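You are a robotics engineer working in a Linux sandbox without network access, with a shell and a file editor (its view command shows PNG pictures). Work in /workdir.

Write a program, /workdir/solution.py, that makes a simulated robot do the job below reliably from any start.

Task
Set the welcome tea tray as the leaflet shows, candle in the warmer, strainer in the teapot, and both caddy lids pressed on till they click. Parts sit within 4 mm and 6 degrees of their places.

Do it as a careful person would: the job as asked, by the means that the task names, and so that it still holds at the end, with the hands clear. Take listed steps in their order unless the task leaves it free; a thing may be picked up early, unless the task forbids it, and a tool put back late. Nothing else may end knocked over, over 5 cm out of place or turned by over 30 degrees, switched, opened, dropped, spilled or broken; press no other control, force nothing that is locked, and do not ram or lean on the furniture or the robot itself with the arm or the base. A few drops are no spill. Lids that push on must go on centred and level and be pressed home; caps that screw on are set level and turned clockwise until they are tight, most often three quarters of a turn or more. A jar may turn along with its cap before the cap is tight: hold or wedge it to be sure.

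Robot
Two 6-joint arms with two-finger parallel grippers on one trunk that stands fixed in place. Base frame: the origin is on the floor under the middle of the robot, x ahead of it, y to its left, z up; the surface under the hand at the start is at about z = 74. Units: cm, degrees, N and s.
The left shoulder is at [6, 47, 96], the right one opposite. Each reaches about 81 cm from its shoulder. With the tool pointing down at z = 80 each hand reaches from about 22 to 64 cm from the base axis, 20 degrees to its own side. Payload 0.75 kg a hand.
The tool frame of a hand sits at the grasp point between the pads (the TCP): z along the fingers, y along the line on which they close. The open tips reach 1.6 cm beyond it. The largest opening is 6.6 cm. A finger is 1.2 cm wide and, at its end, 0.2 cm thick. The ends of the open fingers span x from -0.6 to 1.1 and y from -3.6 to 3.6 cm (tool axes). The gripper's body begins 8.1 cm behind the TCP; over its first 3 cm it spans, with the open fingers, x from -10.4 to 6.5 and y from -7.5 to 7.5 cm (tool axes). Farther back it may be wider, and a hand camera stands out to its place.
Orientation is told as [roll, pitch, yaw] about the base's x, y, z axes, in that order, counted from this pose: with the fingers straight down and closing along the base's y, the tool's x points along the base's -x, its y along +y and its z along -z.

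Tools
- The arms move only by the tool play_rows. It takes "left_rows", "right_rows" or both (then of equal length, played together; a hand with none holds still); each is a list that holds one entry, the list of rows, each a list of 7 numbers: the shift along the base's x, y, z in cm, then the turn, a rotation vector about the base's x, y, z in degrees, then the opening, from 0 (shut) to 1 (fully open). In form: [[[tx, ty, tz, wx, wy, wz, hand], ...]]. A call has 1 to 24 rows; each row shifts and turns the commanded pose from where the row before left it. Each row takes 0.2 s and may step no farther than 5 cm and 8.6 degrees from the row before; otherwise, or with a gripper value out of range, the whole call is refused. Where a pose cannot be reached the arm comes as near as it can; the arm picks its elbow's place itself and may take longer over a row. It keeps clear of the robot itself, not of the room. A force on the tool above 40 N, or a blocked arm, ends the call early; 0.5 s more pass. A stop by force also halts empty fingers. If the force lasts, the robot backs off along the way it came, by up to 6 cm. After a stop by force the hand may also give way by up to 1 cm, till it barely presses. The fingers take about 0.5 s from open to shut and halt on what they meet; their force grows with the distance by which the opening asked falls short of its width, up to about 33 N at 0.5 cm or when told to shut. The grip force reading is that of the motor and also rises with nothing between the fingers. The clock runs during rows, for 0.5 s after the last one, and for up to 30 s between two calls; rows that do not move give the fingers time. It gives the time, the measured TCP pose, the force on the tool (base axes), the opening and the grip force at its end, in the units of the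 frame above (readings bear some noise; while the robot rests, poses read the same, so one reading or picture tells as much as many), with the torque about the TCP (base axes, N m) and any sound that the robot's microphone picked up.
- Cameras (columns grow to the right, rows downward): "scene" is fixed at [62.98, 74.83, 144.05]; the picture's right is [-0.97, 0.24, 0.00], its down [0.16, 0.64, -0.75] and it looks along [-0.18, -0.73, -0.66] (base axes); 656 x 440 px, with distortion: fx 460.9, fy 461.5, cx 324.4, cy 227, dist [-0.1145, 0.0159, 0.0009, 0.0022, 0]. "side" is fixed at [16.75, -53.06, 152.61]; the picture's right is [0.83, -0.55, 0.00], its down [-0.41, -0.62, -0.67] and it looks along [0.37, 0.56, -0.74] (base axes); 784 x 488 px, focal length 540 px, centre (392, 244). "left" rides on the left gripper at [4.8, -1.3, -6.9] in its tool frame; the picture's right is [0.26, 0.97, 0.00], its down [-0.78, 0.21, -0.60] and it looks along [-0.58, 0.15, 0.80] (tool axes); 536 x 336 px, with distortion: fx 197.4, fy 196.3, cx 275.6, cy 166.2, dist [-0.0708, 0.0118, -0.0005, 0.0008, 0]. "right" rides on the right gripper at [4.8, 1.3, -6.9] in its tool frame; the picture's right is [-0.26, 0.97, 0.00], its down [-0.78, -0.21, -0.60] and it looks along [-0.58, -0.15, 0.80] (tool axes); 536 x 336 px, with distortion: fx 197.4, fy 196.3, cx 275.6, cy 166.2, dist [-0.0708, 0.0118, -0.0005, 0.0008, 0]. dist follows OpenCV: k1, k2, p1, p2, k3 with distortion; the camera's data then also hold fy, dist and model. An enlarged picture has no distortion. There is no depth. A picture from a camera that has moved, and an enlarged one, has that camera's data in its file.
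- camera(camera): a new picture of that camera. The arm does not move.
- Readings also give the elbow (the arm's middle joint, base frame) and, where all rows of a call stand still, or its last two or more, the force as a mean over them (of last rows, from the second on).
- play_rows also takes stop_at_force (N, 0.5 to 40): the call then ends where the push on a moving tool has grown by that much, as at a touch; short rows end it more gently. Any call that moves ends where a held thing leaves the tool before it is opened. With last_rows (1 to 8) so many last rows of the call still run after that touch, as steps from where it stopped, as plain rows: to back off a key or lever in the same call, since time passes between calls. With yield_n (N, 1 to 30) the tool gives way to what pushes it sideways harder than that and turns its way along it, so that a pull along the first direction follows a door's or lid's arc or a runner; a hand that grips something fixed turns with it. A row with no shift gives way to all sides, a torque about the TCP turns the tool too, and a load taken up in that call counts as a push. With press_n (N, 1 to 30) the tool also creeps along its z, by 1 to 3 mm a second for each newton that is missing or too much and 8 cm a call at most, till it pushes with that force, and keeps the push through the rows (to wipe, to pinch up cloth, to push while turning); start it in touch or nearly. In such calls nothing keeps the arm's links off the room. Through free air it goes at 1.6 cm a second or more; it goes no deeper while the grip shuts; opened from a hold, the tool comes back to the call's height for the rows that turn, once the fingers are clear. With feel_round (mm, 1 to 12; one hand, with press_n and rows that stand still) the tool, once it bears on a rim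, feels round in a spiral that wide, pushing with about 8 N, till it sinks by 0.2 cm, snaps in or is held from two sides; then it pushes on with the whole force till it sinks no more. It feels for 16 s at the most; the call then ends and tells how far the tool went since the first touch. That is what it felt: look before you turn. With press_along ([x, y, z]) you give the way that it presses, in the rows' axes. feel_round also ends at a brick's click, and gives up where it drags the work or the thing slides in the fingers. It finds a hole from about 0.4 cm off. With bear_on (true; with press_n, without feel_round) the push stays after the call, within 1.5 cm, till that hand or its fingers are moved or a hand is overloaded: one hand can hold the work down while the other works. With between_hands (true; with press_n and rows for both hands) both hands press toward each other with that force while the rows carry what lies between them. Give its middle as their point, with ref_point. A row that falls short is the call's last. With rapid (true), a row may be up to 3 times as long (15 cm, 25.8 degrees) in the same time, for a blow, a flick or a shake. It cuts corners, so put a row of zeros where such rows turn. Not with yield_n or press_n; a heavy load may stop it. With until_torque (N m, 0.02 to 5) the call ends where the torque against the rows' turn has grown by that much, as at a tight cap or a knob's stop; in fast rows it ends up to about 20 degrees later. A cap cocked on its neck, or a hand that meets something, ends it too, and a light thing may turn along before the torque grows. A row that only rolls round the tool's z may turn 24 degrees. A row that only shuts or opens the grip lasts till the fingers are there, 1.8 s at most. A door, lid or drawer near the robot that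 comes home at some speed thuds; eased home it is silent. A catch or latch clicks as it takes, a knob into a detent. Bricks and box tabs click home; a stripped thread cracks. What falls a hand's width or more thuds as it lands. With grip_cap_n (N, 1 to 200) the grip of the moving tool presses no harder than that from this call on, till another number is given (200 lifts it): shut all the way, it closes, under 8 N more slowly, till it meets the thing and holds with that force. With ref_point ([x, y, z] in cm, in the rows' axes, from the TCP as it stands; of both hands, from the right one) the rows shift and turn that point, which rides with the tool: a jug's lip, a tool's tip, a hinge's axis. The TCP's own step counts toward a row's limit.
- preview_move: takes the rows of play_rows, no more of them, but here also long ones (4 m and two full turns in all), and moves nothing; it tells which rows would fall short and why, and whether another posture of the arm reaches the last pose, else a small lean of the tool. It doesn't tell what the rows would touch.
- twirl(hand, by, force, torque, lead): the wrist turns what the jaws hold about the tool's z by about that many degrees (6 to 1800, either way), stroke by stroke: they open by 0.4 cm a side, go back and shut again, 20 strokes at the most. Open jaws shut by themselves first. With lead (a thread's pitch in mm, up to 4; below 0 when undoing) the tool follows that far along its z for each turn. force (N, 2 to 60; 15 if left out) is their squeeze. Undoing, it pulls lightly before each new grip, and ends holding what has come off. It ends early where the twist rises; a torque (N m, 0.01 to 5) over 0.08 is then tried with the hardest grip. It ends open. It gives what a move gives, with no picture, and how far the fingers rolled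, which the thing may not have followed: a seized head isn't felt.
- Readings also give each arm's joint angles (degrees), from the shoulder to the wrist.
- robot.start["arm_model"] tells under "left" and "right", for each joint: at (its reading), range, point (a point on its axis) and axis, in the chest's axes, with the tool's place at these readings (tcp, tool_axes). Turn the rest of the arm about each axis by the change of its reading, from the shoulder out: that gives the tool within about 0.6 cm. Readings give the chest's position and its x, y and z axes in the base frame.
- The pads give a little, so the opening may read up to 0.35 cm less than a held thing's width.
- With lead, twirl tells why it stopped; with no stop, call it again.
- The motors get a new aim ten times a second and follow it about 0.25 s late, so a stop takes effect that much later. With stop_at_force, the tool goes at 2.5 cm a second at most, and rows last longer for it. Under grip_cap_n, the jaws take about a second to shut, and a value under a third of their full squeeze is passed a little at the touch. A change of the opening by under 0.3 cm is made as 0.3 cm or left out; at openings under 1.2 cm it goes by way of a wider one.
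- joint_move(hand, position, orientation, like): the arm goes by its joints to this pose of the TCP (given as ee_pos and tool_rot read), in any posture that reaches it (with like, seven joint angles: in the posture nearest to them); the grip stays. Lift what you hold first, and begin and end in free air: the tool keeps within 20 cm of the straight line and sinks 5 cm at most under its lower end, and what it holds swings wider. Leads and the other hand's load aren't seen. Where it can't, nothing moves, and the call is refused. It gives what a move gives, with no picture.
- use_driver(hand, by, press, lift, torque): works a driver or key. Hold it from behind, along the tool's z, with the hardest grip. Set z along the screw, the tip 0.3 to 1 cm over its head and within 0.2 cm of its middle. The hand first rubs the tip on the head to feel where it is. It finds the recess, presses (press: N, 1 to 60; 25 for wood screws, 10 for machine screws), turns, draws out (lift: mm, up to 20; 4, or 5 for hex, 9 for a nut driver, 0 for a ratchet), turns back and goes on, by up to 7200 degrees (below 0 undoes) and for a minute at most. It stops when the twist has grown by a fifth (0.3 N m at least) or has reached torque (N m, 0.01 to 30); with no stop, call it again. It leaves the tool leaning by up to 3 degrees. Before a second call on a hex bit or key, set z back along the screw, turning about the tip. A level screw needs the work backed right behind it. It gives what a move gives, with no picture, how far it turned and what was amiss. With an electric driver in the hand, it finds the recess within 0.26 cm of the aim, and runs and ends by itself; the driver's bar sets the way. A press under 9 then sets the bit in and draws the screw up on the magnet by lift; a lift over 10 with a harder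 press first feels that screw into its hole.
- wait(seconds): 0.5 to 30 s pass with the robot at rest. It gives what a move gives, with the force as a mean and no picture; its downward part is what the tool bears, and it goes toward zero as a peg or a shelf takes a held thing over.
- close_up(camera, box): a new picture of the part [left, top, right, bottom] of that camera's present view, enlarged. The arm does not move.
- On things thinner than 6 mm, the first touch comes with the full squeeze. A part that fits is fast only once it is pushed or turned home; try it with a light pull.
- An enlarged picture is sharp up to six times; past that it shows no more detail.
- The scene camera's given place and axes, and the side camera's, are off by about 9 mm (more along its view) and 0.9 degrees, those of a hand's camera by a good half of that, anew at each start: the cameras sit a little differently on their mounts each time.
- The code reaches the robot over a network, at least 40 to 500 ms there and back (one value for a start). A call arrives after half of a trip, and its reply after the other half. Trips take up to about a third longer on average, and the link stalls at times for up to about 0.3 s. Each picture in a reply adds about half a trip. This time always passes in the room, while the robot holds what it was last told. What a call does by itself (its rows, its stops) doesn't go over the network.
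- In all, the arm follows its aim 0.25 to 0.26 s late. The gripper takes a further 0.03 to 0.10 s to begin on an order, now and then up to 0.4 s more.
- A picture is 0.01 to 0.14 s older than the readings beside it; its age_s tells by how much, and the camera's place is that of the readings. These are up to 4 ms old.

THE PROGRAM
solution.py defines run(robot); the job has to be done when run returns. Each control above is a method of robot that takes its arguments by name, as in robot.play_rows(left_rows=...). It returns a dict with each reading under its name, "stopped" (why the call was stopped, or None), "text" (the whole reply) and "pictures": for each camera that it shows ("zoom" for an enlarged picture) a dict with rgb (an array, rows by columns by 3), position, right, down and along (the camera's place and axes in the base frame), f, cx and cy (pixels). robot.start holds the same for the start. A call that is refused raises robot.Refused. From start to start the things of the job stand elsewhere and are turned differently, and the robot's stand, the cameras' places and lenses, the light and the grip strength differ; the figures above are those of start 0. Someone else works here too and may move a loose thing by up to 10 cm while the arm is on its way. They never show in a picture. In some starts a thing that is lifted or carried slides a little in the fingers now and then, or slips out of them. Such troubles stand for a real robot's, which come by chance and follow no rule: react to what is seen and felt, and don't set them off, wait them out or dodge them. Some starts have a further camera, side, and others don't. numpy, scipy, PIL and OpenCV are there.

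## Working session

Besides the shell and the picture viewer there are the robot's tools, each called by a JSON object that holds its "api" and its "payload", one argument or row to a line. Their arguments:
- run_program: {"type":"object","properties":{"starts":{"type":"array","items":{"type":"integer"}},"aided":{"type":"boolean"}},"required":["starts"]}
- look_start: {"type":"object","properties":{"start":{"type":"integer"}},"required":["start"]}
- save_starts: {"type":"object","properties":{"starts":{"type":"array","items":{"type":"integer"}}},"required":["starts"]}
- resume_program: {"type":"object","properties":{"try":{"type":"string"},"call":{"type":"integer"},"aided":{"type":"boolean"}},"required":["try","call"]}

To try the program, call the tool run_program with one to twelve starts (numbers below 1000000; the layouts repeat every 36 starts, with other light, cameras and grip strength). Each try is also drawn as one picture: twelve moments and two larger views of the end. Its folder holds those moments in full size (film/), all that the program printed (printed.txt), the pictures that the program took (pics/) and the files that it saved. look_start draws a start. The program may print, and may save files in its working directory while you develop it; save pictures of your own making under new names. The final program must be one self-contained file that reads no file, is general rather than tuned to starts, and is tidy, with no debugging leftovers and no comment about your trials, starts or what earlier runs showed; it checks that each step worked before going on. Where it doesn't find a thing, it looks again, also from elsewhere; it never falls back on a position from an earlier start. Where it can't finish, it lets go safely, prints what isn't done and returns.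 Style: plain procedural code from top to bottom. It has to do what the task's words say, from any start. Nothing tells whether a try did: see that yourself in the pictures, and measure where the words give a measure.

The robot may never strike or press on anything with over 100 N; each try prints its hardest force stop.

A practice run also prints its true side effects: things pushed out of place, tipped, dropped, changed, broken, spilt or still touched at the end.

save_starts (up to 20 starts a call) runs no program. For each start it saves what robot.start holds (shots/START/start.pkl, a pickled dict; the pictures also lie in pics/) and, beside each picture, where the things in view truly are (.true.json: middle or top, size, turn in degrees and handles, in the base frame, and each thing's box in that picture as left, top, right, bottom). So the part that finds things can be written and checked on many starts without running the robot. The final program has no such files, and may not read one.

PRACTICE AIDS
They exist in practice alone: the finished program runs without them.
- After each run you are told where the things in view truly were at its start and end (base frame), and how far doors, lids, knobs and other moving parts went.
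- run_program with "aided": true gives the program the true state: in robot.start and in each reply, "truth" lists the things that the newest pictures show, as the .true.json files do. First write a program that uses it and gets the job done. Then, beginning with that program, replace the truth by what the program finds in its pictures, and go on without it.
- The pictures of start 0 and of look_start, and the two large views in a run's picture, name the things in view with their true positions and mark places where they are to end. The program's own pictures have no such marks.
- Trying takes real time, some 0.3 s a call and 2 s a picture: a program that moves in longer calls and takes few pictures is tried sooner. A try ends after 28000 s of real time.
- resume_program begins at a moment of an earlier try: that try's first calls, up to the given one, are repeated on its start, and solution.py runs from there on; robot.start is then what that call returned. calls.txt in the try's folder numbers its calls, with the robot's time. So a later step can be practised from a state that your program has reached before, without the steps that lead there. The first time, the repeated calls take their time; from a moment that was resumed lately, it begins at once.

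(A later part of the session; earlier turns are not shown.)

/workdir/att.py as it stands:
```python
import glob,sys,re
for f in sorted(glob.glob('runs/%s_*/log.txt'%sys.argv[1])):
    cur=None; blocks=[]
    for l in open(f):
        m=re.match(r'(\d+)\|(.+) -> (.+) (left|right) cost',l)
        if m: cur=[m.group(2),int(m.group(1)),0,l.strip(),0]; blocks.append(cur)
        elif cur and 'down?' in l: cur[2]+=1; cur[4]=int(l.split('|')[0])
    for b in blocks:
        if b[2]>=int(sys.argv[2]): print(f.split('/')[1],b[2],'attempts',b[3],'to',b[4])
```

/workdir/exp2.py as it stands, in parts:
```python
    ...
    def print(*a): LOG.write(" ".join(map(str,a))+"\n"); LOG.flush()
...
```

{"api": "run_program", "payload": {
  "starts": [292,297,325,327,330,332,336,339,343,346,352,354]
}}

```text
start 292: the program ran to its end; ended at 931 s after 564 calls; force stops 0; side effects: none; picture: runs/024_start292/film.png
truly, at the start (base frame, cm): welcome tea tray middle [51.2, -1.4, 75.0], turned -90.0 degrees; teapot warmer middle [30.2, 22.0, 76.1], turned 144.0 degrees; warmer candle middle [35.9, 7.6, 74.8], turned 33.0 degrees; steel warmer ring middle [44.3, 22.2, 74.8], turned 169.0 degrees; green teapot middle [59.3, 22.5, 77.7], turned 90.0 degrees; tea strainer middle [33.2, -2.0, 76.5], turned 96.0 degrees; teapot lid middle [36.5, -9.7, 75.5], turned 88.0 degrees; white tea cup middle [52.0, -26.2, 76.6], turned 46.0 degrees; white tea cup middle [49.5, -41.0, 76.6], turned 73.0 degrees; milk portion middle [32.0, -19.9, 75.2], turned -88.0 degrees; milk portion middle [30.6, -35.6, 75.2], turned 152.0 degrees; green tea caddy middle [60.4, -29.5, 77.0], turned -71.0 degrees; red tea caddy middle [38.4, -22.7, 77.0], turned -110.0 degrees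; caddy lid middle [70.7, -35.6, 74.8], turned 66.0 degrees; caddy lid middle [39.6, -38.5, 74.8], turned -5.0 degrees; thin red candle middle [39.3, -49.0, 77.9], turned 90.0 degrees
truly, at the end (base frame, cm): welcome tea tray middle [51.4, -1.6, 75.0], turned -91.0 degrees; teapot warmer middle [55.1, 6.3, 76.7], turned -147.0 degrees; warmer candle middle [55.2, 6.3, 75.8], turned 58.0 degrees; steel warmer ring middle [55.1, 6.3, 79.0], turned 129.0 degrees; green teapot middle [54.7, 6.1, 82.7], turned -150.0 degrees; tea strainer middle [55.1, 6.4, 84.9], turned 128.0 degrees; teapot lid middle [55.1, 6.6, 88.3], turned 106.0 degrees; white tea cup middle [46.2, -3.5, 77.2], turned 65.0 degrees; white tea cup middle [46.1, -11.3, 77.2], turned 37.0 degrees; milk portion middle [45.3, 9.4, 75.9], turned 36.0 degrees; milk portion middle [45.3, 3.7, 75.9], turned -89.0 degrees; green tea caddy middle [56.3, -4.6, 77.6], turned -52.0 degrees; red tea caddy middle [56.2, -11.6, 77.6], turned -72.0 degrees; caddy lid middle [56.3, -4.6, 80.3], turned 96.0 degrees; caddy lid middle [56.2, -11.6, 80.3], turned 74.0 degrees; thin red candle middle [39.3, -49.0, 77.9], turned 90.0 degrees
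The tray is set.

start 297: the program ran to its end; ended at 946 s after 514 calls; force stops 0; side effects: none; picture: runs/024_start297/film.png
truly, at the start (base frame, cm): welcome tea tray middle [53.3, 12.9, 75.0], turned -87.0 degrees; teapot warmer middle [32.2, 35.7, 76.1], turned 131.0 degrees; warmer candle middle [34.3, 20.5, 74.8], turned -123.0 degrees; steel warmer ring middle [46.8, 39.3, 74.8], turned -8.0 degrees; green teapot middle [59.3, 37.6, 77.7], turned 90.0 degrees; tea strainer middle [33.4, 11.4, 76.5], turned 90.0 degrees; teapot lid middle [36.5, 3.1, 75.5], turned 103.0 degrees; white tea cup middle [52.7, -17.4, 76.6], turned 88.0 degrees; white tea cup middle [70.1, -24.5, 76.6], turned 142.0 degrees; milk portion middle [28.6, -3.5, 75.2], turned -128.0 degrees; milk portion middle [27.2, 21.6, 75.2], turned -98.0 degrees; green tea caddy middle [40.2, -13.4, 77.0], turned -85.0 degrees; red tea caddy middle [32.7, -25.2, 77.0], turned -4.0 degrees; caddy lid middle [40.5, -22.8, 74.8], turned 135.0 degrees; caddy lid middle [51.8, -8.4, 74.8], turned 97.0 degrees; thin red candle middle [39.3, -34.0, 77.9], turned 90.0 degrees
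truly, at the end (base frame, cm): welcome tea tray middle [53.3, 12.9, 75.0], turned -87.0 degrees; teapot warmer middle [56.6, 21.0, 76.7], turned 92.0 degrees; warmer candle middle [56.7, 21.0, 75.8], turned -109.0 degrees; steel warmer ring middle [56.6, 21.0, 79.0], turned -64.0 degrees; green teapot middle [56.1, 20.7, 82.7], turned -147.0 degrees; tea strainer middle [56.6, 20.9, 84.9], turned 113.0 degrees; teapot lid middle [56.6, 20.9, 88.3], turned 126.0 degrees; white tea cup middle [48.2, 10.6, 77.2], turned 41.0 degrees; white tea cup middle [48.5, 2.8, 77.2], turned 170.0 degrees; milk portion middle [46.7, 23.3, 75.9], turned -43.0 degrees; milk portion middle [46.8, 17.8, 75.9], turned 26.0 degrees; green tea caddy middle [58.4, 10.1, 77.6], turned -34.0 degrees; red tea caddy middle [58.8, 3.1, 77.6], turned 122.0 degrees; caddy lid middle [58.4, 10.1, 80.3], turned -163.0 degrees; caddy lid middle [58.8, 3.1, 80.3], turned 148.0 degrees; leaf sprig middle [34.3, 52.0, 76.4], turned -96.0 degrees
the left arm was stopped in row 7 (left hand): the held thing left the tool; the commanded pose is now the measured one
the teapot is not where it was
The tray is set.

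start 325: the program ran to its end; ended at 687 s after 427 calls; force stops 0; side effects: none; picture: runs/024_start325/film.png
truly, at the start (base frame, cm): welcome tea tray middle [50.8, 6.0, 75.0], turned -90.0 degrees; teapot warmer middle [33.1, 34.7, 76.1], turned -159.0 degrees; warmer candle middle [36.4, 20.9, 74.8], turned 91.0 degrees; steel warmer ring middle [47.3, 30.7, 74.8], turned 91.0 degrees; green teapot middle [59.8, 30.7, 77.7], turned 87.0 degrees; tea strainer middle [31.8, 12.7, 76.5], turned -59.0 degrees; teapot lid middle [37.4, -13.8, 75.5], turned -166.0 degrees; white tea cup middle [54.3, -17.1, 76.6], turned 14.0 degrees; white tea cup middle [63.3, -25.2, 76.6], turned -171.0 degrees; milk portion middle [34.5, -5.9, 75.2], turned 132.0 degrees; milk portion middle [43.3, -21.6, 75.2], turned 2.0 degrees; green tea caddy middle [65.8, -2.6, 77.0], turned -97.0 degrees; red tea caddy middle [36.5, -22.1, 77.0], turned -44.0 degrees; caddy lid middle [45.9, -15.4, 74.8], turned -91.0 degrees; caddy lid middle [63.2, -15.4, 74.8], turned -41.0 degrees; thin red candle middle [39.3, -39.0, 77.9], turned 90.0 degrees
truly, at the end (base frame, cm): welcome tea tray middle [50.8, 6.0, 75.0], turned -90.0 degrees; teapot warmer middle [54.5, 13.9, 76.7], turned 145.0 degrees; steel warmer ring middle [54.5, 13.9, 79.0], turned 41.0 degrees; green teapot middle [54.0, 13.7, 82.7], turned -150.0 degrees; tea strainer middle [54.3, 14.0, 84.9], turned -20.0 degrees; teapot lid middle [54.3, 14.0, 88.3], turned -136.0 degrees; white tea cup middle [45.6, 4.0, 77.2], turned 33.0 degrees; white tea cup middle [45.6, -3.8, 77.2], turned -145.0 degrees; milk portion middle [44.7, 16.9, 75.9], turned 148.0 degrees; milk portion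 middle [44.7, 11.2, 75.9], turned 59.0 degrees; green tea caddy middle [55.8, 3.0, 77.6], turned -108.0 degrees; red tea caddy middle [55.8, -4.1, 77.6], turned 47.0 degrees; caddy lid middle [55.8, 3.0, 80.3], turned -6.0 degrees; caddy lid middle [55.8, -4.1, 80.3], turned -18.0 degrees; thin red candle middle [39.3, -39.0, 77.9], turned 90.0 degrees; leaf sprig middle [40.3, 47.0, 76.4], turned -90.0 degrees
the teapot is not where it was
the grip on the strainer failed
The tray is set.

start 327: the program ran to its end; ended at 561 s after 370 calls; force stops 0; side effects: none; picture: runs/024_start327/film.png
truly, at the start (base frame, cm): welcome tea tray middle [53.4, 1.9, 75.0], turned -82.0 degrees; teapot warmer middle [32.9, 25.6, 76.1], turned 84.0 degrees; warmer candle middle [30.9, 16.0, 74.8], turned -132.0 degrees; steel warmer ring middle [45.8, 29.4, 74.8], turned -61.0 degrees; green teapot middle [59.3, 27.6, 77.7], turned 90.0 degrees; tea strainer middle [31.8, 6.9, 76.5], turned 94.0 degrees; teapot lid middle [33.8, -3.8, 75.5], turned 90.0 degrees; white tea cup middle [45.3, -33.6, 76.6], turned -152.0 degrees; white tea cup middle [54.8, -37.5, 76.6], turned -3.0 degrees; milk portion middle [32.7, -27.1, 75.2], turned 115.0 degrees; milk portion middle [62.9, -21.8, 75.2], turned -80.0 degrees; green tea caddy middle [41.6, -23.2, 77.0], turned -113.0 degrees; red tea caddy middle [54.2, -27.9, 77.0], turned 44.0 degrees; caddy lid middle [34.5, -19.8, 74.8], turned 8.0 degrees; caddy lid middle [32.5, -12.4, 74.8], turned -166.0 degrees; thin red candle middle [39.3, -44.0, 77.9], turned 90.0 degrees
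truly, at the end (base frame, cm): welcome tea tray middle [53.4, 1.9, 75.0], turned -82.0 degrees; teapot warmer middle [55.9, 10.4, 76.7], turned 21.0 degrees; warmer candle middle [55.9, 10.4, 75.8], turned -136.0 degrees; steel warmer ring middle [55.9, 10.5, 79.0], turned -91.0 degrees; green teapot middle [55.5, 10.1, 82.7], turned -142.0 degrees; tea strainer middle [55.9, 10.3, 84.9], turned 156.0 degrees; teapot lid middle [56.0, 10.2, 88.3], turned 112.0 degrees; white tea cup middle [48.5, -0.8, 77.2], turned -105.0 degrees; white tea cup middle [49.5, -8.5, 77.2], turned 135.0 degrees; milk portion middle [46.5, 6.3, 75.9], turned -17.0 degrees; milk portion middle [45.9, 11.8, 75.9], turned -92.0 degrees; green tea caddy middle [58.7, -0.4, 77.6], turned 0.0 degrees; red tea caddy middle [59.6, -7.4, 77.6], turned 61.0 degrees; caddy lid middle [59.6, -7.4, 80.3], turned -98.0 degrees; caddy lid middle [58.7, -0.4, 80.3], turned 87.0 degrees; thin red candle middle [39.3, -44.0, 77.9], turned 90.0 degrees
The tray is set.

start 330: the program ran to its end; ended at 775 s after 466 calls; force stops 0; side effects: none; picture: runs/024_start330/film.png
truly, at the start (base frame, cm): welcome tea tray middle [54.8, 5.7, 75.0], turned -98.0 degrees; teapot warmer middle [32.7, 30.8, 76.1], turned 171.0 degrees; warmer candle middle [30.7, -0.9, 74.8], turned 27.0 degrees; steel warmer ring middle [44.4, 31.9, 74.8], turned -89.0 degrees; green teapot middle [56.0, 32.7, 77.7], turned 91.0 degrees; tea strainer middle [35.9, -10.5, 76.5], turned 1.0 degrees; teapot lid middle [34.7, 10.7, 75.5], turned 176.0 degrees; white tea cup middle [58.3, -16.7, 76.6], turned 106.0 degrees; white tea cup middle [72.2, -21.9, 76.6], turned -104.0 degrees;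 milk portion middle [46.7, -14.2, 75.2], turned 0.0 degrees; milk portion middle [40.2, -18.9, 75.2], turned -51.0 degrees; green tea caddy middle [51.4, -29.3, 77.0], turned -30.0 degrees; red tea caddy middle [34.4, -30.7, 77.0], turned 113.0 degrees; caddy lid middle [43.4, -32.1, 74.8], turned -16.0 degrees; caddy lid middle [48.1, -20.7, 74.8], turned 118.0 degrees; leaf sprig middle [34.3, 47.0, 76.4], turned -96.0 degrees
truly, at the end (base frame, cm): welcome tea tray middle [54.8, 5.7, 75.0], turned -98.0 degrees; teapot warmer middle [59.4, 13.1, 76.7], turned 106.0 degrees; warmer candle middle [59.5, 13.1, 75.8], turned 25.0 degrees; steel warmer ring middle [59.4, 13.1, 79.0], turned -131.0 degrees; green teapot middle [58.9, 12.9, 82.7], turned -157.0 degrees; tea strainer middle [59.4, 13.2, 84.9], turned 28.0 degrees; teapot lid middle [59.4, 13.1, 88.3], turned -169.0 degrees; white tea cup middle [49.3, 4.4, 77.2], turned 128.0 degrees; white tea cup middle [48.3, -3.3, 77.2], turned -72.0 degrees; milk portion middle [49.4, 11.7, 75.9], turned 42.0 degrees; milk portion middle [50.2, 17.2, 75.9], turned -20.0 degrees; green tea caddy middle [59.3, 2.0, 77.6], turned 96.0 degrees; red tea caddy middle [58.3, -5.0, 77.6], turned -139.0 degrees; caddy lid middle [58.3, -5.0, 80.3], turned 96.0 degrees; caddy lid middle [59.3, 2.0, 80.3], turned 41.0 degrees; thin red candle middle [39.3, -39.0, 77.9], turned 90.0 degrees
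the hand does not get at the cup 2
The tray is set.

start 332: the program ran to its end; ended at 888 s after 491 calls; force stops 0; side effects: none; picture: runs/024_start332/film.png
truly, at the start (base frame, cm): welcome tea tray middle [54.1, 1.6, 75.0], turned -87.0 degrees; teapot warmer middle [34.6, 16.3, 76.1], turned 110.0 degrees; warmer candle middle [37.6, 33.1, 74.8], turned 158.0 degrees; steel warmer ring middle [47.4, 23.6, 74.8], turned 87.0 degrees; green teapot middle [60.2, 26.5, 77.7], turned 85.0 degrees; tea strainer middle [34.3, 5.2, 76.5], turned 106.0 degrees; teapot lid middle [32.4, -5.0, 75.5], turned 127.0 degrees; white tea cup middle [37.9, -15.0, 76.6], turned 87.0 degrees; white tea cup middle [51.4, -24.8, 76.6], turned 138.0 degrees; milk portion middle [38.8, -35.1, 75.2], turned 148.0 degrees; milk portion middle [31.0, -33.6, 75.2], turned 117.0 degrees; green tea caddy middle [71.3, -28.8, 77.0], turned 153.0 degrees; red tea caddy middle [30.4, -13.8, 77.0], turned 57.0 degrees; caddy lid middle [30.7, -23.6, 74.8], turned -79.0 degrees; caddy lid middle [41.0, -26.5, 74.8], turned 54.0 degrees; thin red candle middle [39.3, -44.0, 77.9], turned 90.0 degrees
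truly, at the end (base frame, cm): welcome tea tray middle [54.1, 1.6, 75.0], turned -87.0 degrees; teapot warmer middle [57.4, 9.8, 76.7], turned 161.0 degrees; warmer candle middle [57.4, 9.7, 75.8], turned 62.0 degrees; steel warmer ring middle [57.4, 9.9, 79.0], turned 44.0 degrees; green teapot middle [57.0, 9.6, 82.7], turned -144.0 degrees; tea strainer middle [57.4, 9.8, 84.9], turned 169.0 degrees; teapot lid middle [57.4, 9.7, 88.3], turned 161.0 degrees; white tea cup middle [49.4, -8.4, 77.2], turned 80.0 degrees; white tea cup middle [49.0, -0.6, 77.2], turned 155.0 degrees; milk portion middle [47.7, 6.6, 75.9], turned -99.0 degrees; milk portion middle [47.4, 12.0, 75.9], turned 150.0 degrees; green tea caddy middle [59.3, -1.1, 77.6], turned 176.0 degrees; red tea caddy middle [59.7, -8.1, 77.6], turned -47.0 degrees; caddy lid middle [59.7, -8.1, 80.3], turned 175.0 degrees; caddy lid middle [59.3, -1.1, 80.3], turned -27.0 degrees; thin red candle middle [39.3, -44.0, 77.9], turned 90.0 degrees
The tray is set.

start 336: the program ran to its end; ended at 783 s after 476 calls; force stops 0; side effects: none; picture: runs/024_start336/film.png
truly, at the start (base frame, cm): welcome tea tray middle [48.6, -9.4, 75.0], turned -91.0 degrees; teapot warmer middle [32.9, 13.9, 76.1], turned -87.0 degrees; warmer candle middle [31.4, 24.0, 74.8], turned -90.0 degrees; steel warmer ring middle [47.6, 19.7, 74.8], turned 165.0 degrees; green teapot middle [69.7, 13.6, 77.7], turned 89.0 degrees; tea strainer middle [33.8, -5.0, 76.5], turned 90.0 degrees; teapot lid middle [31.0, -13.2, 75.5], turned 78.0 degrees; white tea cup middle [61.2, -33.6, 76.6], turned 79.0 degrees; white tea cup middle [49.6, -37.0, 76.6], turned -34.0 degrees; milk portion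 middle [33.6, -24.5, 75.2], turned 30.0 degrees; milk portion middle [31.7, 3.5, 75.2], turned 36.0 degrees; green tea caddy middle [30.3, -48.4, 77.0], turned 177.0 degrees; red tea caddy middle [66.1, -26.0, 77.0], turned -81.0 degrees; caddy lid middle [39.7, -33.9, 74.8], turned -98.0 degrees; caddy lid middle [57.3, -46.9, 74.8], turned 56.0 degrees; leaf sprig middle [34.3, 32.0, 76.4], turned -96.0 degrees
truly, at the end (base frame, cm): welcome tea tray middle [47.3, -11.3, 75.0], turned -90.0 degrees; teapot warmer middle [50.8, -3.3, 76.7], turned -103.0 degrees; warmer candle middle [50.9, -3.3, 75.8], turned 76.0 degrees; steel warmer ring middle [50.9, -3.4, 79.0], turned 120.0 degrees; green teapot middle [50.4, -3.6, 82.7], turned -150.0 degrees; tea strainer middle [50.8, -3.1, 84.9], turned 90.0 degrees; teapot lid middle [50.8, -3.2, 88.3], turned 28.0 degrees; white tea cup middle [42.1, -21.1, 77.2], turned 100.0 degrees; white tea cup middle [42.1, -13.3, 77.2], turned -27.0 degrees; milk portion middle [41.2, -6.1, 75.9], turned -19.0 degrees; milk portion middle [41.1, -0.4, 75.9], turned -40.0 degrees; green tea caddy middle [52.3, -14.3, 77.6], turned 97.0 degrees; red tea caddy middle [52.2, -21.3, 77.6], turned -70.0 degrees; caddy lid middle [52.3, -14.3, 80.3], turned -96.0 degrees; caddy lid middle [52.2, -21.3, 80.3], turned -178.0 degrees; thin red candle middle [39.3, -54.0, 77.9], turned 90.0 degrees
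the warmer is not where it was
the grip on the strainer failed
The tray is set.

start 339: the program ran to its end; ended at 713 s after 397 calls; force stops 0; side effects: none; picture: runs/024_start339/film.png
truly, at the start (base frame, cm): welcome tea tray middle [54.5, 3.0, 75.0], turned -91.0 degrees; teapot warmer middle [32.8, 24.4, 76.1], turned -160.0 degrees; warmer candle middle [28.3, 9.9, 74.8], turned 110.0 degrees; steel warmer ring middle [48.8, 29.2, 74.8], turned 6.0 degrees; green teapot middle [60.6, 28.3, 77.7], turned 90.0 degrees; tea strainer middle [33.3, -3.0, 76.5], turned -173.0 degrees; teapot lid middle [28.3, -17.7, 75.5], turned 51.0 degrees; white tea cup middle [59.4, -22.6, 76.6], turned 100.0 degrees; white tea cup middle [71.3, -31.1, 76.6], turned 5.0 degrees; milk portion middle [54.7, -31.2, 75.2], turned -167.0 degrees; milk portion middle [37.1, 5.3, 75.2], turned -166.0 degrees; green tea caddy middle [41.9, -24.5, 77.0], turned -32.0 degrees; red tea caddy middle [36.3, -11.5, 77.0], turned -172.0 degrees; caddy lid middle [31.2, -29.8, 74.8], turned 123.0 degrees; caddy lid middle [47.5, -34.4, 74.8], turned -165.0 degrees; thin red candle middle [39.3, -44.0, 77.9], turned 90.0 degrees
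truly, at the end (base frame, cm): welcome tea tray middle [54.5, 3.0, 75.0], turned -91.0 degrees; teapot warmer middle [58.2, 11.0, 76.7], turned -105.0 degrees; warmer candle middle [58.3, 11.0, 75.8], turned -136.0 degrees; steel warmer ring middle [58.1, 11.0, 79.0], turned -40.0 degrees; green teapot middle [57.7, 10.7, 82.7], turned -152.0 degrees; tea strainer middle [58.3, 11.0, 84.9], turned -149.0 degrees; teapot lid middle [58.4, 10.9, 88.3], turned 131.0 degrees; white tea cup middle [49.3, 1.1, 77.2], turned 129.0 degrees; white tea cup middle [49.1, -6.7, 77.2], turned 40.0 degrees; milk portion middle [48.5, 8.4, 75.9], turned -128.0 degrees; milk portion middle [48.5, 14.0, 75.9], turned -167.0 degrees; green tea caddy middle [59.4, -0.1, 77.6], turned -135.0 degrees; red tea caddy middle [59.3, -7.1, 77.6], turned -178.0 degrees; caddy lid middle [59.3, -7.1, 80.3], turned -117.0 degrees; caddy lid middle [59.4, -0.1, 80.3], turned -42.0 degrees; thin red candle middle [39.3, -44.0, 77.9], turned 90.0 degrees
The tray is set.

start 343: the program ran to its end; ended at 995 s after 550 calls; force stops 0; side effects: none; picture: runs/024_start343/film.png
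truly, at the start (base frame, cm): welcome tea tray middle [61.2, -4.3, 75.0], turned 96.0 degrees; teapot warmer middle [34.8, 25.0, 76.1], turned -1.0 degrees; warmer candle middle [41.9, -18.3, 74.8], turned -75.0 degrees; steel warmer ring middle [46.9, 23.4, 74.8], turned 6.0 degrees; green teapot middle [65.7, 22.3, 77.7], turned 76.0 degrees; tea strainer middle [42.9, 0.8, 76.5], turned 49.0 degrees; teapot lid middle [37.5, 10.1, 75.5], turned 160.0 degrees; white tea cup middle [78.1, -36.5, 76.6], turned -134.0 degrees; white tea cup middle [61.2, -39.2, 76.6], turned 72.0 degrees; milk portion middle [35.6, -13.6, 75.2], turned -78.0 degrees; milk portion middle [53.5, -42.9, 75.2], turned 116.0 degrees; green tea caddy middle [44.9, -41.6, 77.0], turned 63.0 degrees; red tea caddy middle [51.2, -33.7, 77.0], turned 163.0 degrees; caddy lid middle [63.6, -28.4, 74.8], turned -55.0 degrees; caddy lid middle [37.6, -28.3, 74.8], turned -141.0 degrees; thin red candle middle [44.3, -49.0, 77.9], turned 90.0 degrees
truly, at the end (base frame, cm): welcome tea tray middle [53.9, -0.7, 75.0], turned 71.0 degrees; teapot warmer middle [48.0, -7.1, 76.7], turned -121.0 degrees; warmer candle middle [48.1, -7.2, 75.8], turned -75.0 degrees; steel warmer ring middle [48.0, -7.2, 79.0], turned -59.0 degrees; green teapot middle [48.5, -7.2, 82.7], turned 12.0 degrees; tea strainer middle [47.9, -7.2, 84.9], turned 51.0 degrees; teapot lid middle [48.0, -7.1, 88.3], turned 146.0 degrees; white tea cup middle [62.0, 6.9, 77.2], turned -158.0 degrees; white tea cup middle [59.5, -0.5, 77.2], turned 102.0 degrees; milk portion middle [56.3, -12.8, 75.9], turned -27.0 degrees; milk portion middle [58.2, -7.6, 75.9], turned -68.0 degrees; green tea caddy middle [50.2,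 3.8, 77.6], turned 138.0 degrees; red tea caddy middle [52.4, 10.5, 77.6], turned 159.0 degrees; caddy lid middle [52.4, 10.5, 80.3], turned 38.0 degrees; caddy lid middle [50.2, 3.8, 80.3], turned -49.0 degrees; thin red candle middle [44.3, -49.0, 77.9], turned 90.0 degrees
The tray is set.

start 346: the program ran to its end; ended at 934 s after 550 calls; force stops 0; side effects: none; picture: runs/024_start346/film.png
truly, at the start (base frame, cm): welcome tea tray middle [56.5, -0.1, 75.0], turned -95.0 degrees; teapot warmer middle [34.8, 27.3, 76.1], turned -98.0 degrees; warmer candle middle [31.1, 13.6, 74.8], turned -69.0 degrees; steel warmer ring middle [47.1, 24.1, 74.8], turned 103.0 degrees; green teapot middle [62.4, 25.2, 77.7], turned 98.0 degrees; tea strainer middle [29.8, -16.6, 76.5], turned -39.0 degrees; teapot lid middle [38.3, -6.5, 75.5], turned 136.0 degrees; white tea cup middle [49.4, -24.5, 76.6], turned 61.0 degrees; white tea cup middle [72.9, -23.8, 76.6], turned 133.0 degrees; milk portion middle [36.5, 5.4, 75.2], turned 16.0 degrees; milk portion middle [38.5, -27.2, 75.2], turned -59.0 degrees; green tea caddy middle [28.3, -2.6, 77.0], turned -90.0 degrees; red tea caddy middle [51.7, -33.2, 77.0], turned 129.0 degrees; caddy lid middle [38.7, -20.2, 74.8], turned 95.0 degrees; caddy lid middle [35.9, -35.2, 74.8], turned -10.0 degrees; leaf sprig middle [34.3, 42.0, 76.4], turned -96.0 degrees
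truly, at the end (base frame, cm): welcome tea tray middle [53.9, 3.2, 75.0], turned -96.0 degrees; teapot warmer middle [58.3, 10.7, 76.7], turned -135.0 degrees; warmer candle middle [58.3, 10.8, 75.8], turned -67.0 degrees; steel warmer ring middle [58.4, 10.7, 79.0], turned 131.0 degrees; green teapot middle [57.9, 10.6, 82.7], turned -155.0 degrees; tea strainer middle [58.4, 10.8, 84.9], turned 16.0 degrees; teapot lid middle [58.5, 10.8, 88.3], turned 80.0 degrees; white tea cup middle [48.5, 1.7, 77.2], turned 81.0 degrees; white tea cup middle [47.7, -6.1, 77.2], turned 168.0 degrees; milk portion middle [48.7, 14.5, 75.9], turned 30.0 degrees; milk portion middle [48.2, 9.1, 75.9], turned -74.0 degrees; green tea caddy middle [58.5, -0.3, 77.6], turned -172.0 degrees; red tea caddy middle [57.8, -7.3, 77.6], turned 155.0 degrees; caddy lid middle [58.5, -0.3, 80.3], turned -154.0 degrees; caddy lid middle [57.8, -7.3, 80.3], turned 111.0 degrees; thin red candle middle [39.3, -44.0, 77.9], turned 90.0 degrees
the hand does not get at the teapot
The tray is set.

start 352: the program ran to its end; ended at 835 s after 455 calls; force stops 0; side effects: none; picture: runs/024_start352/film.png
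truly, at the start (base frame, cm): welcome tea tray middle [56.5, -8.7, 75.0], turned -91.0 degrees; teapot warmer middle [38.0, 19.0, 76.1], turned -175.0 degrees; warmer candle middle [41.6, 3.8, 74.8], turned 56.0 degrees; steel warmer ring middle [50.6, 17.3, 74.8], turned 64.0 degrees; green teapot middle [63.7, 17.7, 77.7], turned 88.0 degrees; tea strainer middle [39.8, -4.6, 76.5], turned -26.0 degrees; teapot lid middle [33.6, 8.8, 75.5], turned 76.0 degrees; white tea cup middle [36.4, -16.8, 76.6], turned -27.0 degrees; white tea cup middle [65.4, -32.5, 76.6], turned -155.0 degrees; milk portion middle [42.3, -34.9, 75.2], turned 113.0 degrees; milk portion middle [40.4, -42.2, 75.2], turned -113.0 degrees; green tea caddy middle [38.8, -25.6, 77.0], turned 4.0 degrees; red tea caddy middle [53.0, -30.5, 77.0], turned -1.0 degrees; caddy lid middle [51.4, -44.8, 74.8], turned 157.0 degrees; caddy lid middle [70.7, -43.4, 74.8], turned 110.0 degrees; leaf sprig middle [39.3, 32.0, 76.4], turned -96.0 degrees
truly, at the end (base frame, cm): welcome tea tray middle [52.8, -10.5, 75.0], turned -67.0 degrees; teapot warmer middle [53.0, -1.7, 76.7], turned 132.0 degrees; warmer candle middle [53.1, -1.7, 75.8], turned -11.0 degrees; steel warmer ring middle [53.0, -1.7, 79.0], turned 25.0 degrees; green teapot middle [52.5, -2.1, 82.7], turned -126.0 degrees; tea strainer middle [52.9, -1.7, 84.9], turned -59.0 degrees; teapot lid middle [53.0, -1.7, 88.3], turned 59.0 degrees; white tea cup middle [48.8, -14.3, 77.2], turned -25.0 degrees; white tea cup middle [51.8, -21.5, 77.2], turned -113.0 degrees; milk portion middle [43.0, -2.9, 75.9], turned 134.0 degrees; milk portion middle [45.1, -8.0, 75.9], turned -105.0 degrees; green tea caddy middle [58.5,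 -11.3, 77.6], turned 32.0 degrees; red tea caddy middle [61.3, -17.8, 77.6], turned 7.0 degrees; caddy lid middle [58.5, -11.3, 80.3], turned -120.0 degrees; caddy lid middle [61.3, -17.8, 80.3], turned 156.0 degrees; thin red candle middle [44.3, -54.0, 77.9], turned 90.0 degrees
The tray is set.

start 354: the program ran to its end; ended at 732 s after 484 calls; force stops 0; side effects: none; picture: runs/024_start354/film.png
truly, at the start (base frame, cm): welcome tea tray middle [57.6, -2.7, 75.0], turned -89.0 degrees; teapot warmer middle [37.5, 12.2, 76.1], turned 80.0 degrees; warmer candle middle [32.9, -13.1, 74.8], turned -32.0 degrees; steel warmer ring middle [50.1, 20.5, 74.8], turned 77.0 degrees; green teapot middle [63.9, 21.7, 77.7], turned 96.0 degrees; tea strainer middle [40.6, -15.4, 76.5], turned 176.0 degrees; teapot lid middle [38.4, -37.8, 75.5], turned -75.0 degrees; white tea cup middle [65.8, -41.3, 76.6], turned 136.0 degrees; white tea cup middle [59.0, -32.1, 76.6], turned -8.0 degrees; milk portion middle [39.3, -25.2, 75.2], turned -71.0 degrees; milk portion middle [41.1, -3.7, 75.2], turned 62.0 degrees; green tea caddy middle [54.0, -40.2, 77.0], turned -60.0 degrees; red tea caddy middle [55.6, -22.7, 77.0], turned -168.0 degrees; caddy lid middle [64.4, -23.0, 74.8], turned 99.0 degrees; caddy lid middle [51.3, -32.1, 74.8], turned 174.0 degrees; thin red candle middle [49.3, -49.0, 77.9], turned 90.0 degrees
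truly, at the end (base frame, cm): welcome tea tray middle [54.1, -0.5, 75.0], turned -81.0 degrees; teapot warmer middle [56.5, 7.9, 76.7], turned 57.0 degrees; warmer candle middle [56.5, 7.9, 75.8], turned 23.0 degrees; steel warmer ring middle [56.4, 8.0, 79.0], turned 45.0 degrees; green teapot middle [56.1, 7.7, 82.7], turned -141.0 degrees; tea strainer middle [56.4, 7.9, 84.9], turned -159.0 degrees; teapot lid middle [56.4, 8.0, 88.3], turned -69.0 degrees; white tea cup middle [50.5, -11.0, 77.2], turned -135.0 degrees; white tea cup middle [49.3, -3.3, 77.2], turned 16.0 degrees; milk portion middle [47.1, 3.6, 75.9], turned 173.0 degrees; milk portion middle [46.2, 9.2, 75.9], turned 51.0 degrees; green tea caddy middle [59.5, -2.7, 77.6], turned 59.0 degrees; red tea caddy middle [60.5, -9.6, 77.6], turned -163.0 degrees; caddy lid middle [59.5, -2.7, 80.3], turned 148.0 degrees; caddy lid middle [60.5, -9.6, 80.3], turned -171.0 degrees; thin red candle middle [44.3, -49.0, 77.9], turned 90.0 degrees
the warmer is not where it was
The tray is set.
```

```bash
cd /workdir && ls runs/024_start325 && cat ends2.py && cat e021.txt | head -5 && grep -rl "truly" runs/024_start325 | head
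```

```text
calls.txt
film
film.png
log.txt
moves.pkl
pics
printed.txt
snaps.pkl
solution.py
# offsets of the stack from the leaflet's places: true (typed in from the replies) and as the program had them
import sys; from lg import *; from dev import *
def report(run,nums):
    tx,ty,tyaw,*r=nums; S=loadall('runs/'+run+'/snaps.pkl'); things=S[-1]['things']; Te=things['tray']['pose']
    T=upright(tx,ty,74,np.clip(heading(Te[:,0]),tyaw-.5,tyaw+.5)); out=[]
    P=dict(warmer=r[0:2],ring=r[2:4],teapot=np.array(r[4:6])-.5*rot('z',r[6])[:2,0],strainer=r[7:9],lid=r[9:11])
    for k,p in P.items():
        d=apply(inverse(T),np.r_[p,0])[:2]-RECESSES['warmer'][:2]; e=apply(inverse(Te),things[k]['pose'][:3,3])[:2]-RECESSES['warmer'][:2]
        out.append('%s %+.2f %+.2f (%+.2f %+.2f)'%(k[:3],*d,*e))
    print(run[9:],' '.join(out),'|%.2f|'%np.hypot(*d))
for line in open(sys.argv[1]):
    w=line.split(); report(w[0],list(map(float,w[1:])))
021_start216 55.1 6.9 -85 58.1 15.1 58.1 15.1 57.7 14.8 -146 58 15.2 58 15.3
021_start217 50.8 6 -90 54.4 14.1 54.4 14.1 54 13.9 -150 54.5 14 54.5 14
021_start218 52.5 2 -95 56.8 9.6 56.8 9.7 56.5 9.4 -153 56.9 9.8 56.8 9.7
021_start220 51.2 -1.4 -90 54.9 6.6 54.8 6.6 54.4 6.3 -149 54.9 6.5 54.9 6.5
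021_start224 54.2 1.5 -87 57.5 9.6 57.4 9.6 56.9 9.4 -147 57.4 9.8 57.4 9.8
runs/024_start325/solution.py
```

View /workdir/runs/024_start325/film.png

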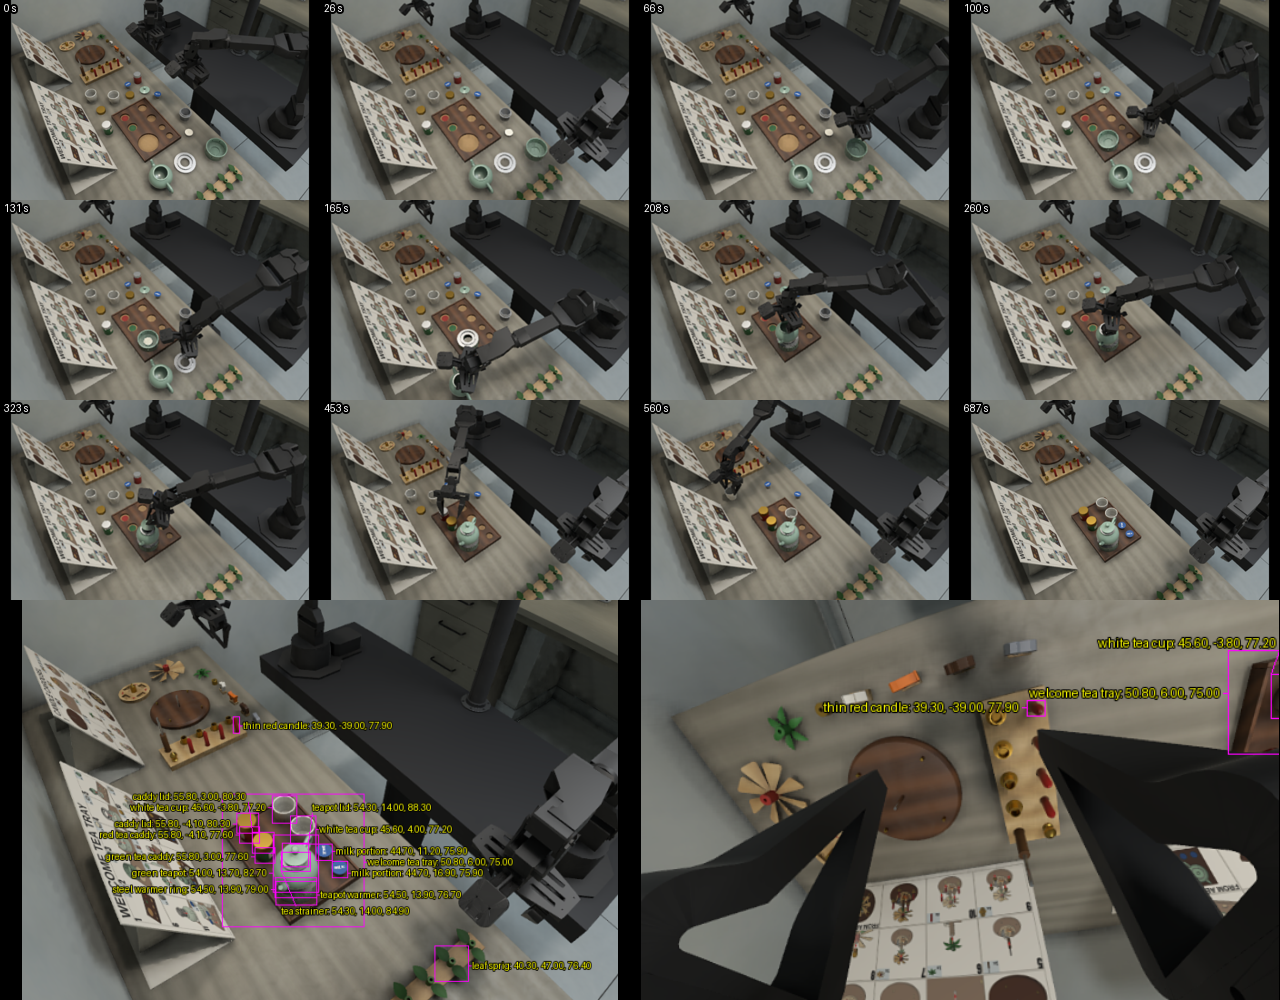

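```bash
cd /workdir && cat > ends3.py <<'E'
# offsets from the leaflet's places, from the printed truth alone
# line: start tray(x y yaw) warmer ring teapot(x y yaw) strainer lid cup cup milk milk green red
import sys, numpy as np
P=dict(warmer=(-8.03,3.6),green=(3.03,5.03),red=(10.13,5.03),cups=[(2.02,-5.2),(9.92,-5.2)],milk=[(-10.85,-6.2),(-5.23,-6.2)])
for line in open(sys.argv[1]):
    w=line.split(); n=list(map(float,w[1:])); t=np.array(n[:2]); yaw=n[2]; r=n[3:]
    pot=np.array(r[4:6])-.5*np.array([np.cos(np.radians(r[6])),np.sin(np.radians(r[6]))])
    pts=dict(warmer=r[0:2],ring=r[2:4],teapot=pot,strainer=r[7:9],lid=r[9:11],cupA=r[11:13],cupB=r[13:15],milkA=r[15:17],milkB=r[17:19],green=r[19:21],red=r[21:23])
    def offs(y):
        c,s=np.cos(np.radians(y)),np.sin(np.radians(y)); R=np.array([[c,s],[-s,c]]); o={}
        for k,p in pts.items():
            goals=P['cups'] if k[:3]=='cup' else P['milk'] if k[:4]=='milk' else [P.get(k,P['warmer'])]
            o[k]=min(np.linalg.norm(R@(np.array(p)-t)-g) for g in goals)
        return o
    y=min(np.arange(yaw-.5,yaw+.51,.05),key=lambda y:sum(v*v for k,v in offs(y).items() if k not in('ring','teapot','strainer','lid')))
    o=offs(y); print(w[0],' '.join('%s %.2f'%(k[:4],v) for k,v in o.items()),'| max %.2f turn %+.1f'%(max(o.values()),(r[6]-y+60+180)%360-180))
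E
cat > e024.txt <<'E'
292 51.4 -1.6 -91 55.1 6.3 55.1 6.3 54.7 6.1 -150 55.1 6.4 55.1 6.6 46.2 -3.5 46.1 -11.3 45.3 9.4 45.3 3.7 56.3 -4.6 56.2 -11.6
297 53.3 12.9 -87 56.6 21 56.6 21 56.1 20.7 -147 56.6 20.9 56.6 20.9 48.2 10.6 48.5 2.8 46.7 23.3 46.8 17.8 58.4 10.1 58.8 3.1
325 50.8 6 -90 54.5 13.9 54.5 13.9 54 13.7 -150 54.3 14 54.3 14 45.6 4 45.6 -3.8 44.7 16.9 44.7 11.2 55.8 3 55.8 -4.1
327 53.4 1.9 -82 55.9 10.4 55.9 10.5 55.5 10.1 -142 55.9 10.3 56 10.2 48.5 -0.8 49.5 -8.5 46.5 6.3 45.9 11.8 58.7 -0.4 59.6 -7.4
330 54.8 5.7 -98 59.4 13.1 59.4 13.1 58.9 12.9 -157 59.4 13.2 59.4 13.1 49.3 4.4 48.3 -3.3 49.4 11.7 50.2 17.2 59.3 2 58.3 -5
332 54.1 1.6 -87 57.4 9.8 57.4 9.9 57 9.6 -144 57.4 9.8 57.4 9.7 49.4 -8.4 49 -0.6 47.7 6.6 47.4 12 59.3 -1.1 59.7 -8.1
336 47.3 -11.3 -90 50.8 -3.3 50.9 -3.4 50.4 -3.6 -150 50.8 -3.1 50.8 -3.2 42.1 -21.1 42.1 -13.3 41.2 -6.1 41.1 -0.4 52.3 -14.3 52.2 -21.3
339 54.5 3 -91 58.2 11 58.1 11 57.7 10.7 -152 58.3 11 58.4 10.9 49.3 1.1 49.1 -6.7 48.5 8.4 48.5 14 59.4 -0.1 59.3 -7.1
343 53.9 -0.7 71 48 -7.1 48 -7.2 48.5 -7.2 12 47.9 -7.2 48 -7.1 62 6.9 59.5 -0.5 56.3 -12.8 58.2 -7.6 50.2 3.8 52.4 10.5
346 53.9 3.2 -96 58.3 10.7 58.4 10.7 57.9 10.6 -155 58.4 10.8 58.5 10.8 48.5 1.7 47.7 -6.1 48.7 14.5 48.2 9.1 58.5 -0.3 57.8 -7.3
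352 52.8 -10.5 -67 53 -1.7 53 -1.7 52.5 -2.1 -126 52.9 -1.7 53 -1.7 48.8 -14.3 51.8 -21.5 43 -2.9 45.1 -8 58.5 -11.3 61.3 -17.8
354 54.1 -0.5 -81 56.5 7.9 56.4 8 56.1 7.7 -141 56.4 7.9 56.4 8 50.5 -11 49.3 -3.3 47.1 3.6 46.2 9.2 59.5 -2.7 60.5 -9.6
E
python3 ends3.py e024.txt; export OMP_NUM_THREADS=1; python3 stats.py 024 | head -20; python3 att.py 024 4; grep -h mount runs/024_*/log.txt | cut -c1-90; grep -H "TROUBLE\|LOST" runs/024_*/log.txt | cut -c1-150
```

```text
292 warm 0.08 ring 0.08 teap 0.03 stra 0.03 lid 0.23 cupA 0.05 cupB 0.15 milk 0.09 milk 0.03 gree 0.13 red 0.22 | max 0.23 turn +0.9
297 warm 0.11 ring 0.11 teap 0.11 stra 0.20 lid 0.20 cupA 0.05 cupB 0.07 milk 0.18 milk 0.08 gree 0.06 red 0.09 | max 0.20 turn +0.4
325 warm 0.12 ring 0.12 teap 0.06 stra 0.15 lid 0.15 cupA 0.02 cupB 0.11 milk 0.04 milk 0.10 gree 0.06 red 0.07 | max 0.15 turn +0.4
327 warm 0.07 ring 0.17 teap 0.08 stra 0.04 lid 0.15 cupA 0.02 cupB 0.12 milk 0.07 milk 0.08 gree 0.10 red 0.14 | max 0.17 turn +0.5
330 warm 0.10 ring 0.10 teap 0.14 stra 0.10 lid 0.10 cupA 0.07 cupB 0.10 milk 0.05 milk 0.11 gree 0.06 red 0.07 | max 0.14 turn +1.1
332 warm 0.10 ring 0.14 teap 0.14 stra 0.10 lid 0.14 cupA 0.17 cupB 0.08 milk 0.10 milk 0.13 gree 0.08 red 0.18 | max 0.18 turn +3.2
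336 warm 0.12 ring 0.12 teap 0.11 stra 0.21 lid 0.14 cupA 0.11 cupB 0.01 milk 0.10 milk 0.04 gree 0.05 red 0.18 | max 0.21 turn +0.1
339 warm 0.08 ring 0.17 teap 0.13 stra 0.06 lid 0.14 cupA 0.04 cupB 0.11 milk 0.10 milk 0.04 gree 0.07 red 0.13 | max 0.17 turn -0.8
343 warm 0.10 ring 0.10 teap 0.19 stra 0.05 lid 0.10 cupA 0.12 cupB 0.05 milk 0.17 milk 0.12 gree 0.09 red 0.01 | max 0.19 turn +0.8
346 warm 0.13 ring 0.16 teap 0.06 stra 0.11 lid 0.21 cupA 0.03 cupB 0.05 milk 0.18 milk 0.09 gree 0.10 red 0.12 | max 0.21 turn +0.8
352 warm 0.04 ring 0.04 teap 0.24 stra 0.14 lid 0.04 cupA 0.07 cupB 0.16 milk 0.10 milk 0.06 gree 0.13 red 0.12 | max 0.24 turn +1.4
354 warm 0.13 ring 0.01 teap 0.08 stra 0.09 lid 0.01 cupA 0.11 cupB 0.02 milk 0.12 milk 0.10 gree 0.04 red 0.19 | max 0.19 turn +0.1
warmer    attempts [1, 1, 1, 1, 1, 1, 1, 2, 3, 3, 3, 4] 
    level min 0.68 askew-level max 0.02 off max 0.14 askew z [-0.19 -0.03] lean max 0.7 | in hand [0.6  0.67 0.75] locate [0.17 0.63 0.72] width [0.32 0.46] sprang [0.28 0.61 0.31]
candle    attempts [1, 1, 1, 1, 1, 1, 1, 1, 2, 2, 2, 2] 
    level min 0.62 askew-level max 0.14 off max 0.09 askew z [-0.16  0.05] lean max 5.3 | in hand [0.64 0.68 0.78] locate [0.5  0.6  0.66] width [3.64 3.7 ] sprang [0.21 0.22 0.21]
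ring      attempts [1, 1, 1, 1, 1, 1, 1, 1, 1, 2, 2, 5] 
    level min 0.55 askew-level max 0.06 off max 0.15 askew z [-0.12  0.18] lean max 2.5 | in hand [0.58 0.62 0.72] locate [0.53 0.6  0.69] width [0.17 0.28] sprang [0.08 0.26 0.19]
teapot    attempts [1, 1, 1, 1, 1, 1, 1, 2, 2, 2, 3, 5] 
    level min 0.59 askew-level max 0.06 off max 0.29 askew z [-0.04  0.15] lean max 0.7 | in hand [0.63 0.65 0.71] locate [0.18 0.58 0.71] width [5.84 5.96] sprang [0.26 0.15 0.54]
strainer  attempts [1, 1, 1, 1, 1, 1, 1, 1, 1, 1, 1, 1, 1, 1, 1, 1, 1, 1, 1, 1, 1, 1, 2, 2] 
    level min 0.63 askew-level max 0.01 off max 0.38 askew z [-0.14  0.04] lean max 0.8 | in hand [0.65 0.67 0.72] locate [0.61 0.67 0.75] width [4.72 5.7 ] sprang [0.24 0.22 0.26]
lid       attempts [1, 1, 1, 1, 1, 1, 1, 1, 1, 1, 1, 1, 1, 1, 1, 2, 2, 2, 2, 2, 3, 3, 3, 3, 3, 4, 4, 4, 4, 5, 5, 5, 5, 6, 6, 8, 15, 18, 19] 
    level min 0.57 askew-level max 0.07 off max 0.41 askew z [-0.24  0.24] lean max 1.8 | in hand [0.63 0.72 0.79] locate [0.57 0.68 0.76] width [1.44 4.3 ] sprang [0.31 0.17 0.29]
cap       attempts [1, 1, 1, 1, 1, 1, 1, 1, 1, 1, 1, 1, 1, 1, 1, 1, 1, 1, 1, 1, 1, 1, 1, 2, 3] 
    level min 0.49 askew-level max 0.30 off max 0.32 askew z [0.05 0.47] lean max 10.8 | in hand [0.6  0.78 0.82] locate [0.6  0.75 0.81] width [4.62 4.69] sprang [0.82 0.13 0.67]
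cup       attempts [1, 1, 1, 1, 1, 1, 1, 1, 1, 1, 1, 1, 1, 1, 1, 1, 1, 1, 1, 1, 1, 2, 3, 3] 
    level min 0.73 askew-level max 0.03 off max 0.12 askew z [-0.12  0.05] lean max 1.2 | in hand [0.6  0.71 0.79] locate [0.61 0.73 0.83] width [5.52 5.68] sprang [0.27 0.1  0.28]
milk      attempts [1, 1, 1, 1, 1, 1, 1, 1, 1, 1, 1, 1, 1, 1, 1, 1, 1, 1, 1, 1, 1, 1, 1, 1] 
    level min 0.69 askew-level max 0.07 off max 0.16 askew z [0.02 0.23] lean max 2.9 | in hand [0.68 0.75 0.8 ] locate [0.61 0.71 0.76] width [3.1  3.28] sprang [0.36 0.16 0.31]
start292 cap 2 right tilt 24.0 cost 1.9 10:F13 d0.1 18:F20 d0.0 25:F26 d0.1 31:F31 d0.2!
start292 cap 1 right tilt 15.0 cost 1.2 10:F14 d0.3 18:F20 d0.2!
024_start292 5 attempts 102|teapot -> teapot left cost 4.5 tilt 27 spot False to 152
024_start292 8 attempts 262|red caddy -> red caddy right cost 1.6 tilt 15 spot False to 327
024_start292 8 attempts 330|red caddy -> red caddy right cost 2.3 tilt 30 spot False to 389
024_start297 10 attempts 174|green caddy -> green caddy left cost 5.1 tilt 45 spot False to 254
024_start297 4 attempts 257|green caddy -> green caddy left cost 5.0 tilt 30 spot False to 293
024_start297 4 attempts 296|red caddy -> red caddy right cost 4.8 tilt 51 spot False to 337
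024_start330 4 attempts 199|green caddy -> green caddy right cost 4.2 tilt 45 spot False to 235
024_start332 4 attempts 291|red caddy -> red caddy right cost 2.8 tilt 27 spot False to 329
024_start343 5 attempts 119|ring -> ring left cost 4.1 tilt 27 spot False to 168
024_start346 4 attempts 46|warmer -> warmer left cost 2.2 tilt 15 spot False to 83
024_start346 10 attempts 147|teapot -> teapot left cost 4.6 tilt 33 spot False to 229
024_start354 4 attempts 275|green caddy -> green caddy right cost 3.6 tilt 39 spot False to 310
30|mount left 0.93 [-0.12  0.35  1.72  0.14 -0.02  0.43]
30|mount right 0.94 [ 0.26 -0.73  0.62  0.01  0.22  0.18]
30|mount left 0.94 [ 0.74  0.23  1.89 -0.15  0.26 -0.32]
30|mount right 0.93 [-0.52 -0.15 -0.23 -0.00 -0.05 -0.17]
30|mount left 0.93 [-0.10  0.48  0.59 -0.01  0.34  0.20]
30|mount right 0.93 [ 0.40  0.10  0.34 -0.07 -0.01 -0.04]
30|mount left 0.93 [-0.23 -0.15 -0.22  0.09 -0.03 -0.01]
30|mount right 0.94 [-0.06 -0.03  0.89 -0.05 -0.09 -0.08]
30|mount left 0.93 [ 0.34  0.54 -0.25 -0.01  0.01  0.14]
30|mount right 0.94 [ 0.03 -0.02  0.28  0.06 -0.07  0.30]
30|mount left 0.94 [ 0.07  0.27  0.86 -0.06  0.08  0.35]
30|mount right 0.94 [ 0.30 -0.22 -0.12  0.21  0.31  0.49]
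30|mount left 0.94 [ 0.15 -0.33  0.51  0.13  0.42  0.52]
30|mount right 0.93 [ 0.49 -0.11 -0.80  0.30 -0.01 -0.28]
30|mount left 0.93 [-0.26 -0.41  0.30  0.06  0.25 -0.25]
30|mount right 0.93 [-0.02  0.04  0.14 -0.48 -0.26  0.03]
30|mount left 0.93 [-0.39 -0.01  0.43  0.17  0.33  0.70]
30|mount right 0.94 [ 0.43 -0.11  0.21  0.12 -0.02  0.38]
30|mount left 0.93 [ 0.31 -0.00  0.43  0.11  0.18  0.31]
30|mount right 0.94 [ 0.31  0.12  0.18 -0.27 -0.17 -0.19]
30|mount left 0.94 [ 0.30 -0.38  0.41  0.12 -0.08  0.34]
30|mount right 0.93 [ 0.27 -0.33  0.05  0.17  0.10  0.57]
30|mount left 0.94 [-0.07  0.02  0.61 -0.02  0.49 -0.31]
30|mount right 0.93 [-0.24  0.31  0.12 -0.13 -0.23 -0.24]
runs/024_start297/log.txt:38|TROUBLE the left arm was stopped in row 7 (left hand): the held thing left the tool; the commanded pose is now the measur
runs/024_start297/log.txt:99|TROUBLE the teapot is not where it was
runs/024_start325/log.txt:94|   LOST teapot 0.16 133
runs/024_start325/log.txt:94|TROUBLE the teapot is not where it was
runs/024_start325/log.txt:162|TROUBLE the grip on the strainer failed
runs/024_start330/log.txt:359|TROUBLE the hand does not get at the cup 2
runs/024_start336/log.txt:52|   LOST warmer 0.17 299
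runs/024_start336/log.txt:52|TROUBLE the warmer is not where it was
runs/024_start336/log.txt:203|TROUBLE the grip on the strainer failed
runs/024_start346/log.txt:145|TROUBLE the hand does not get at the teapot
runs/024_start354/log.txt:32|   LOST warmer 0.11 252
runs/024_start354/log.txt:32|TROUBLE the warmer is not where it was
```

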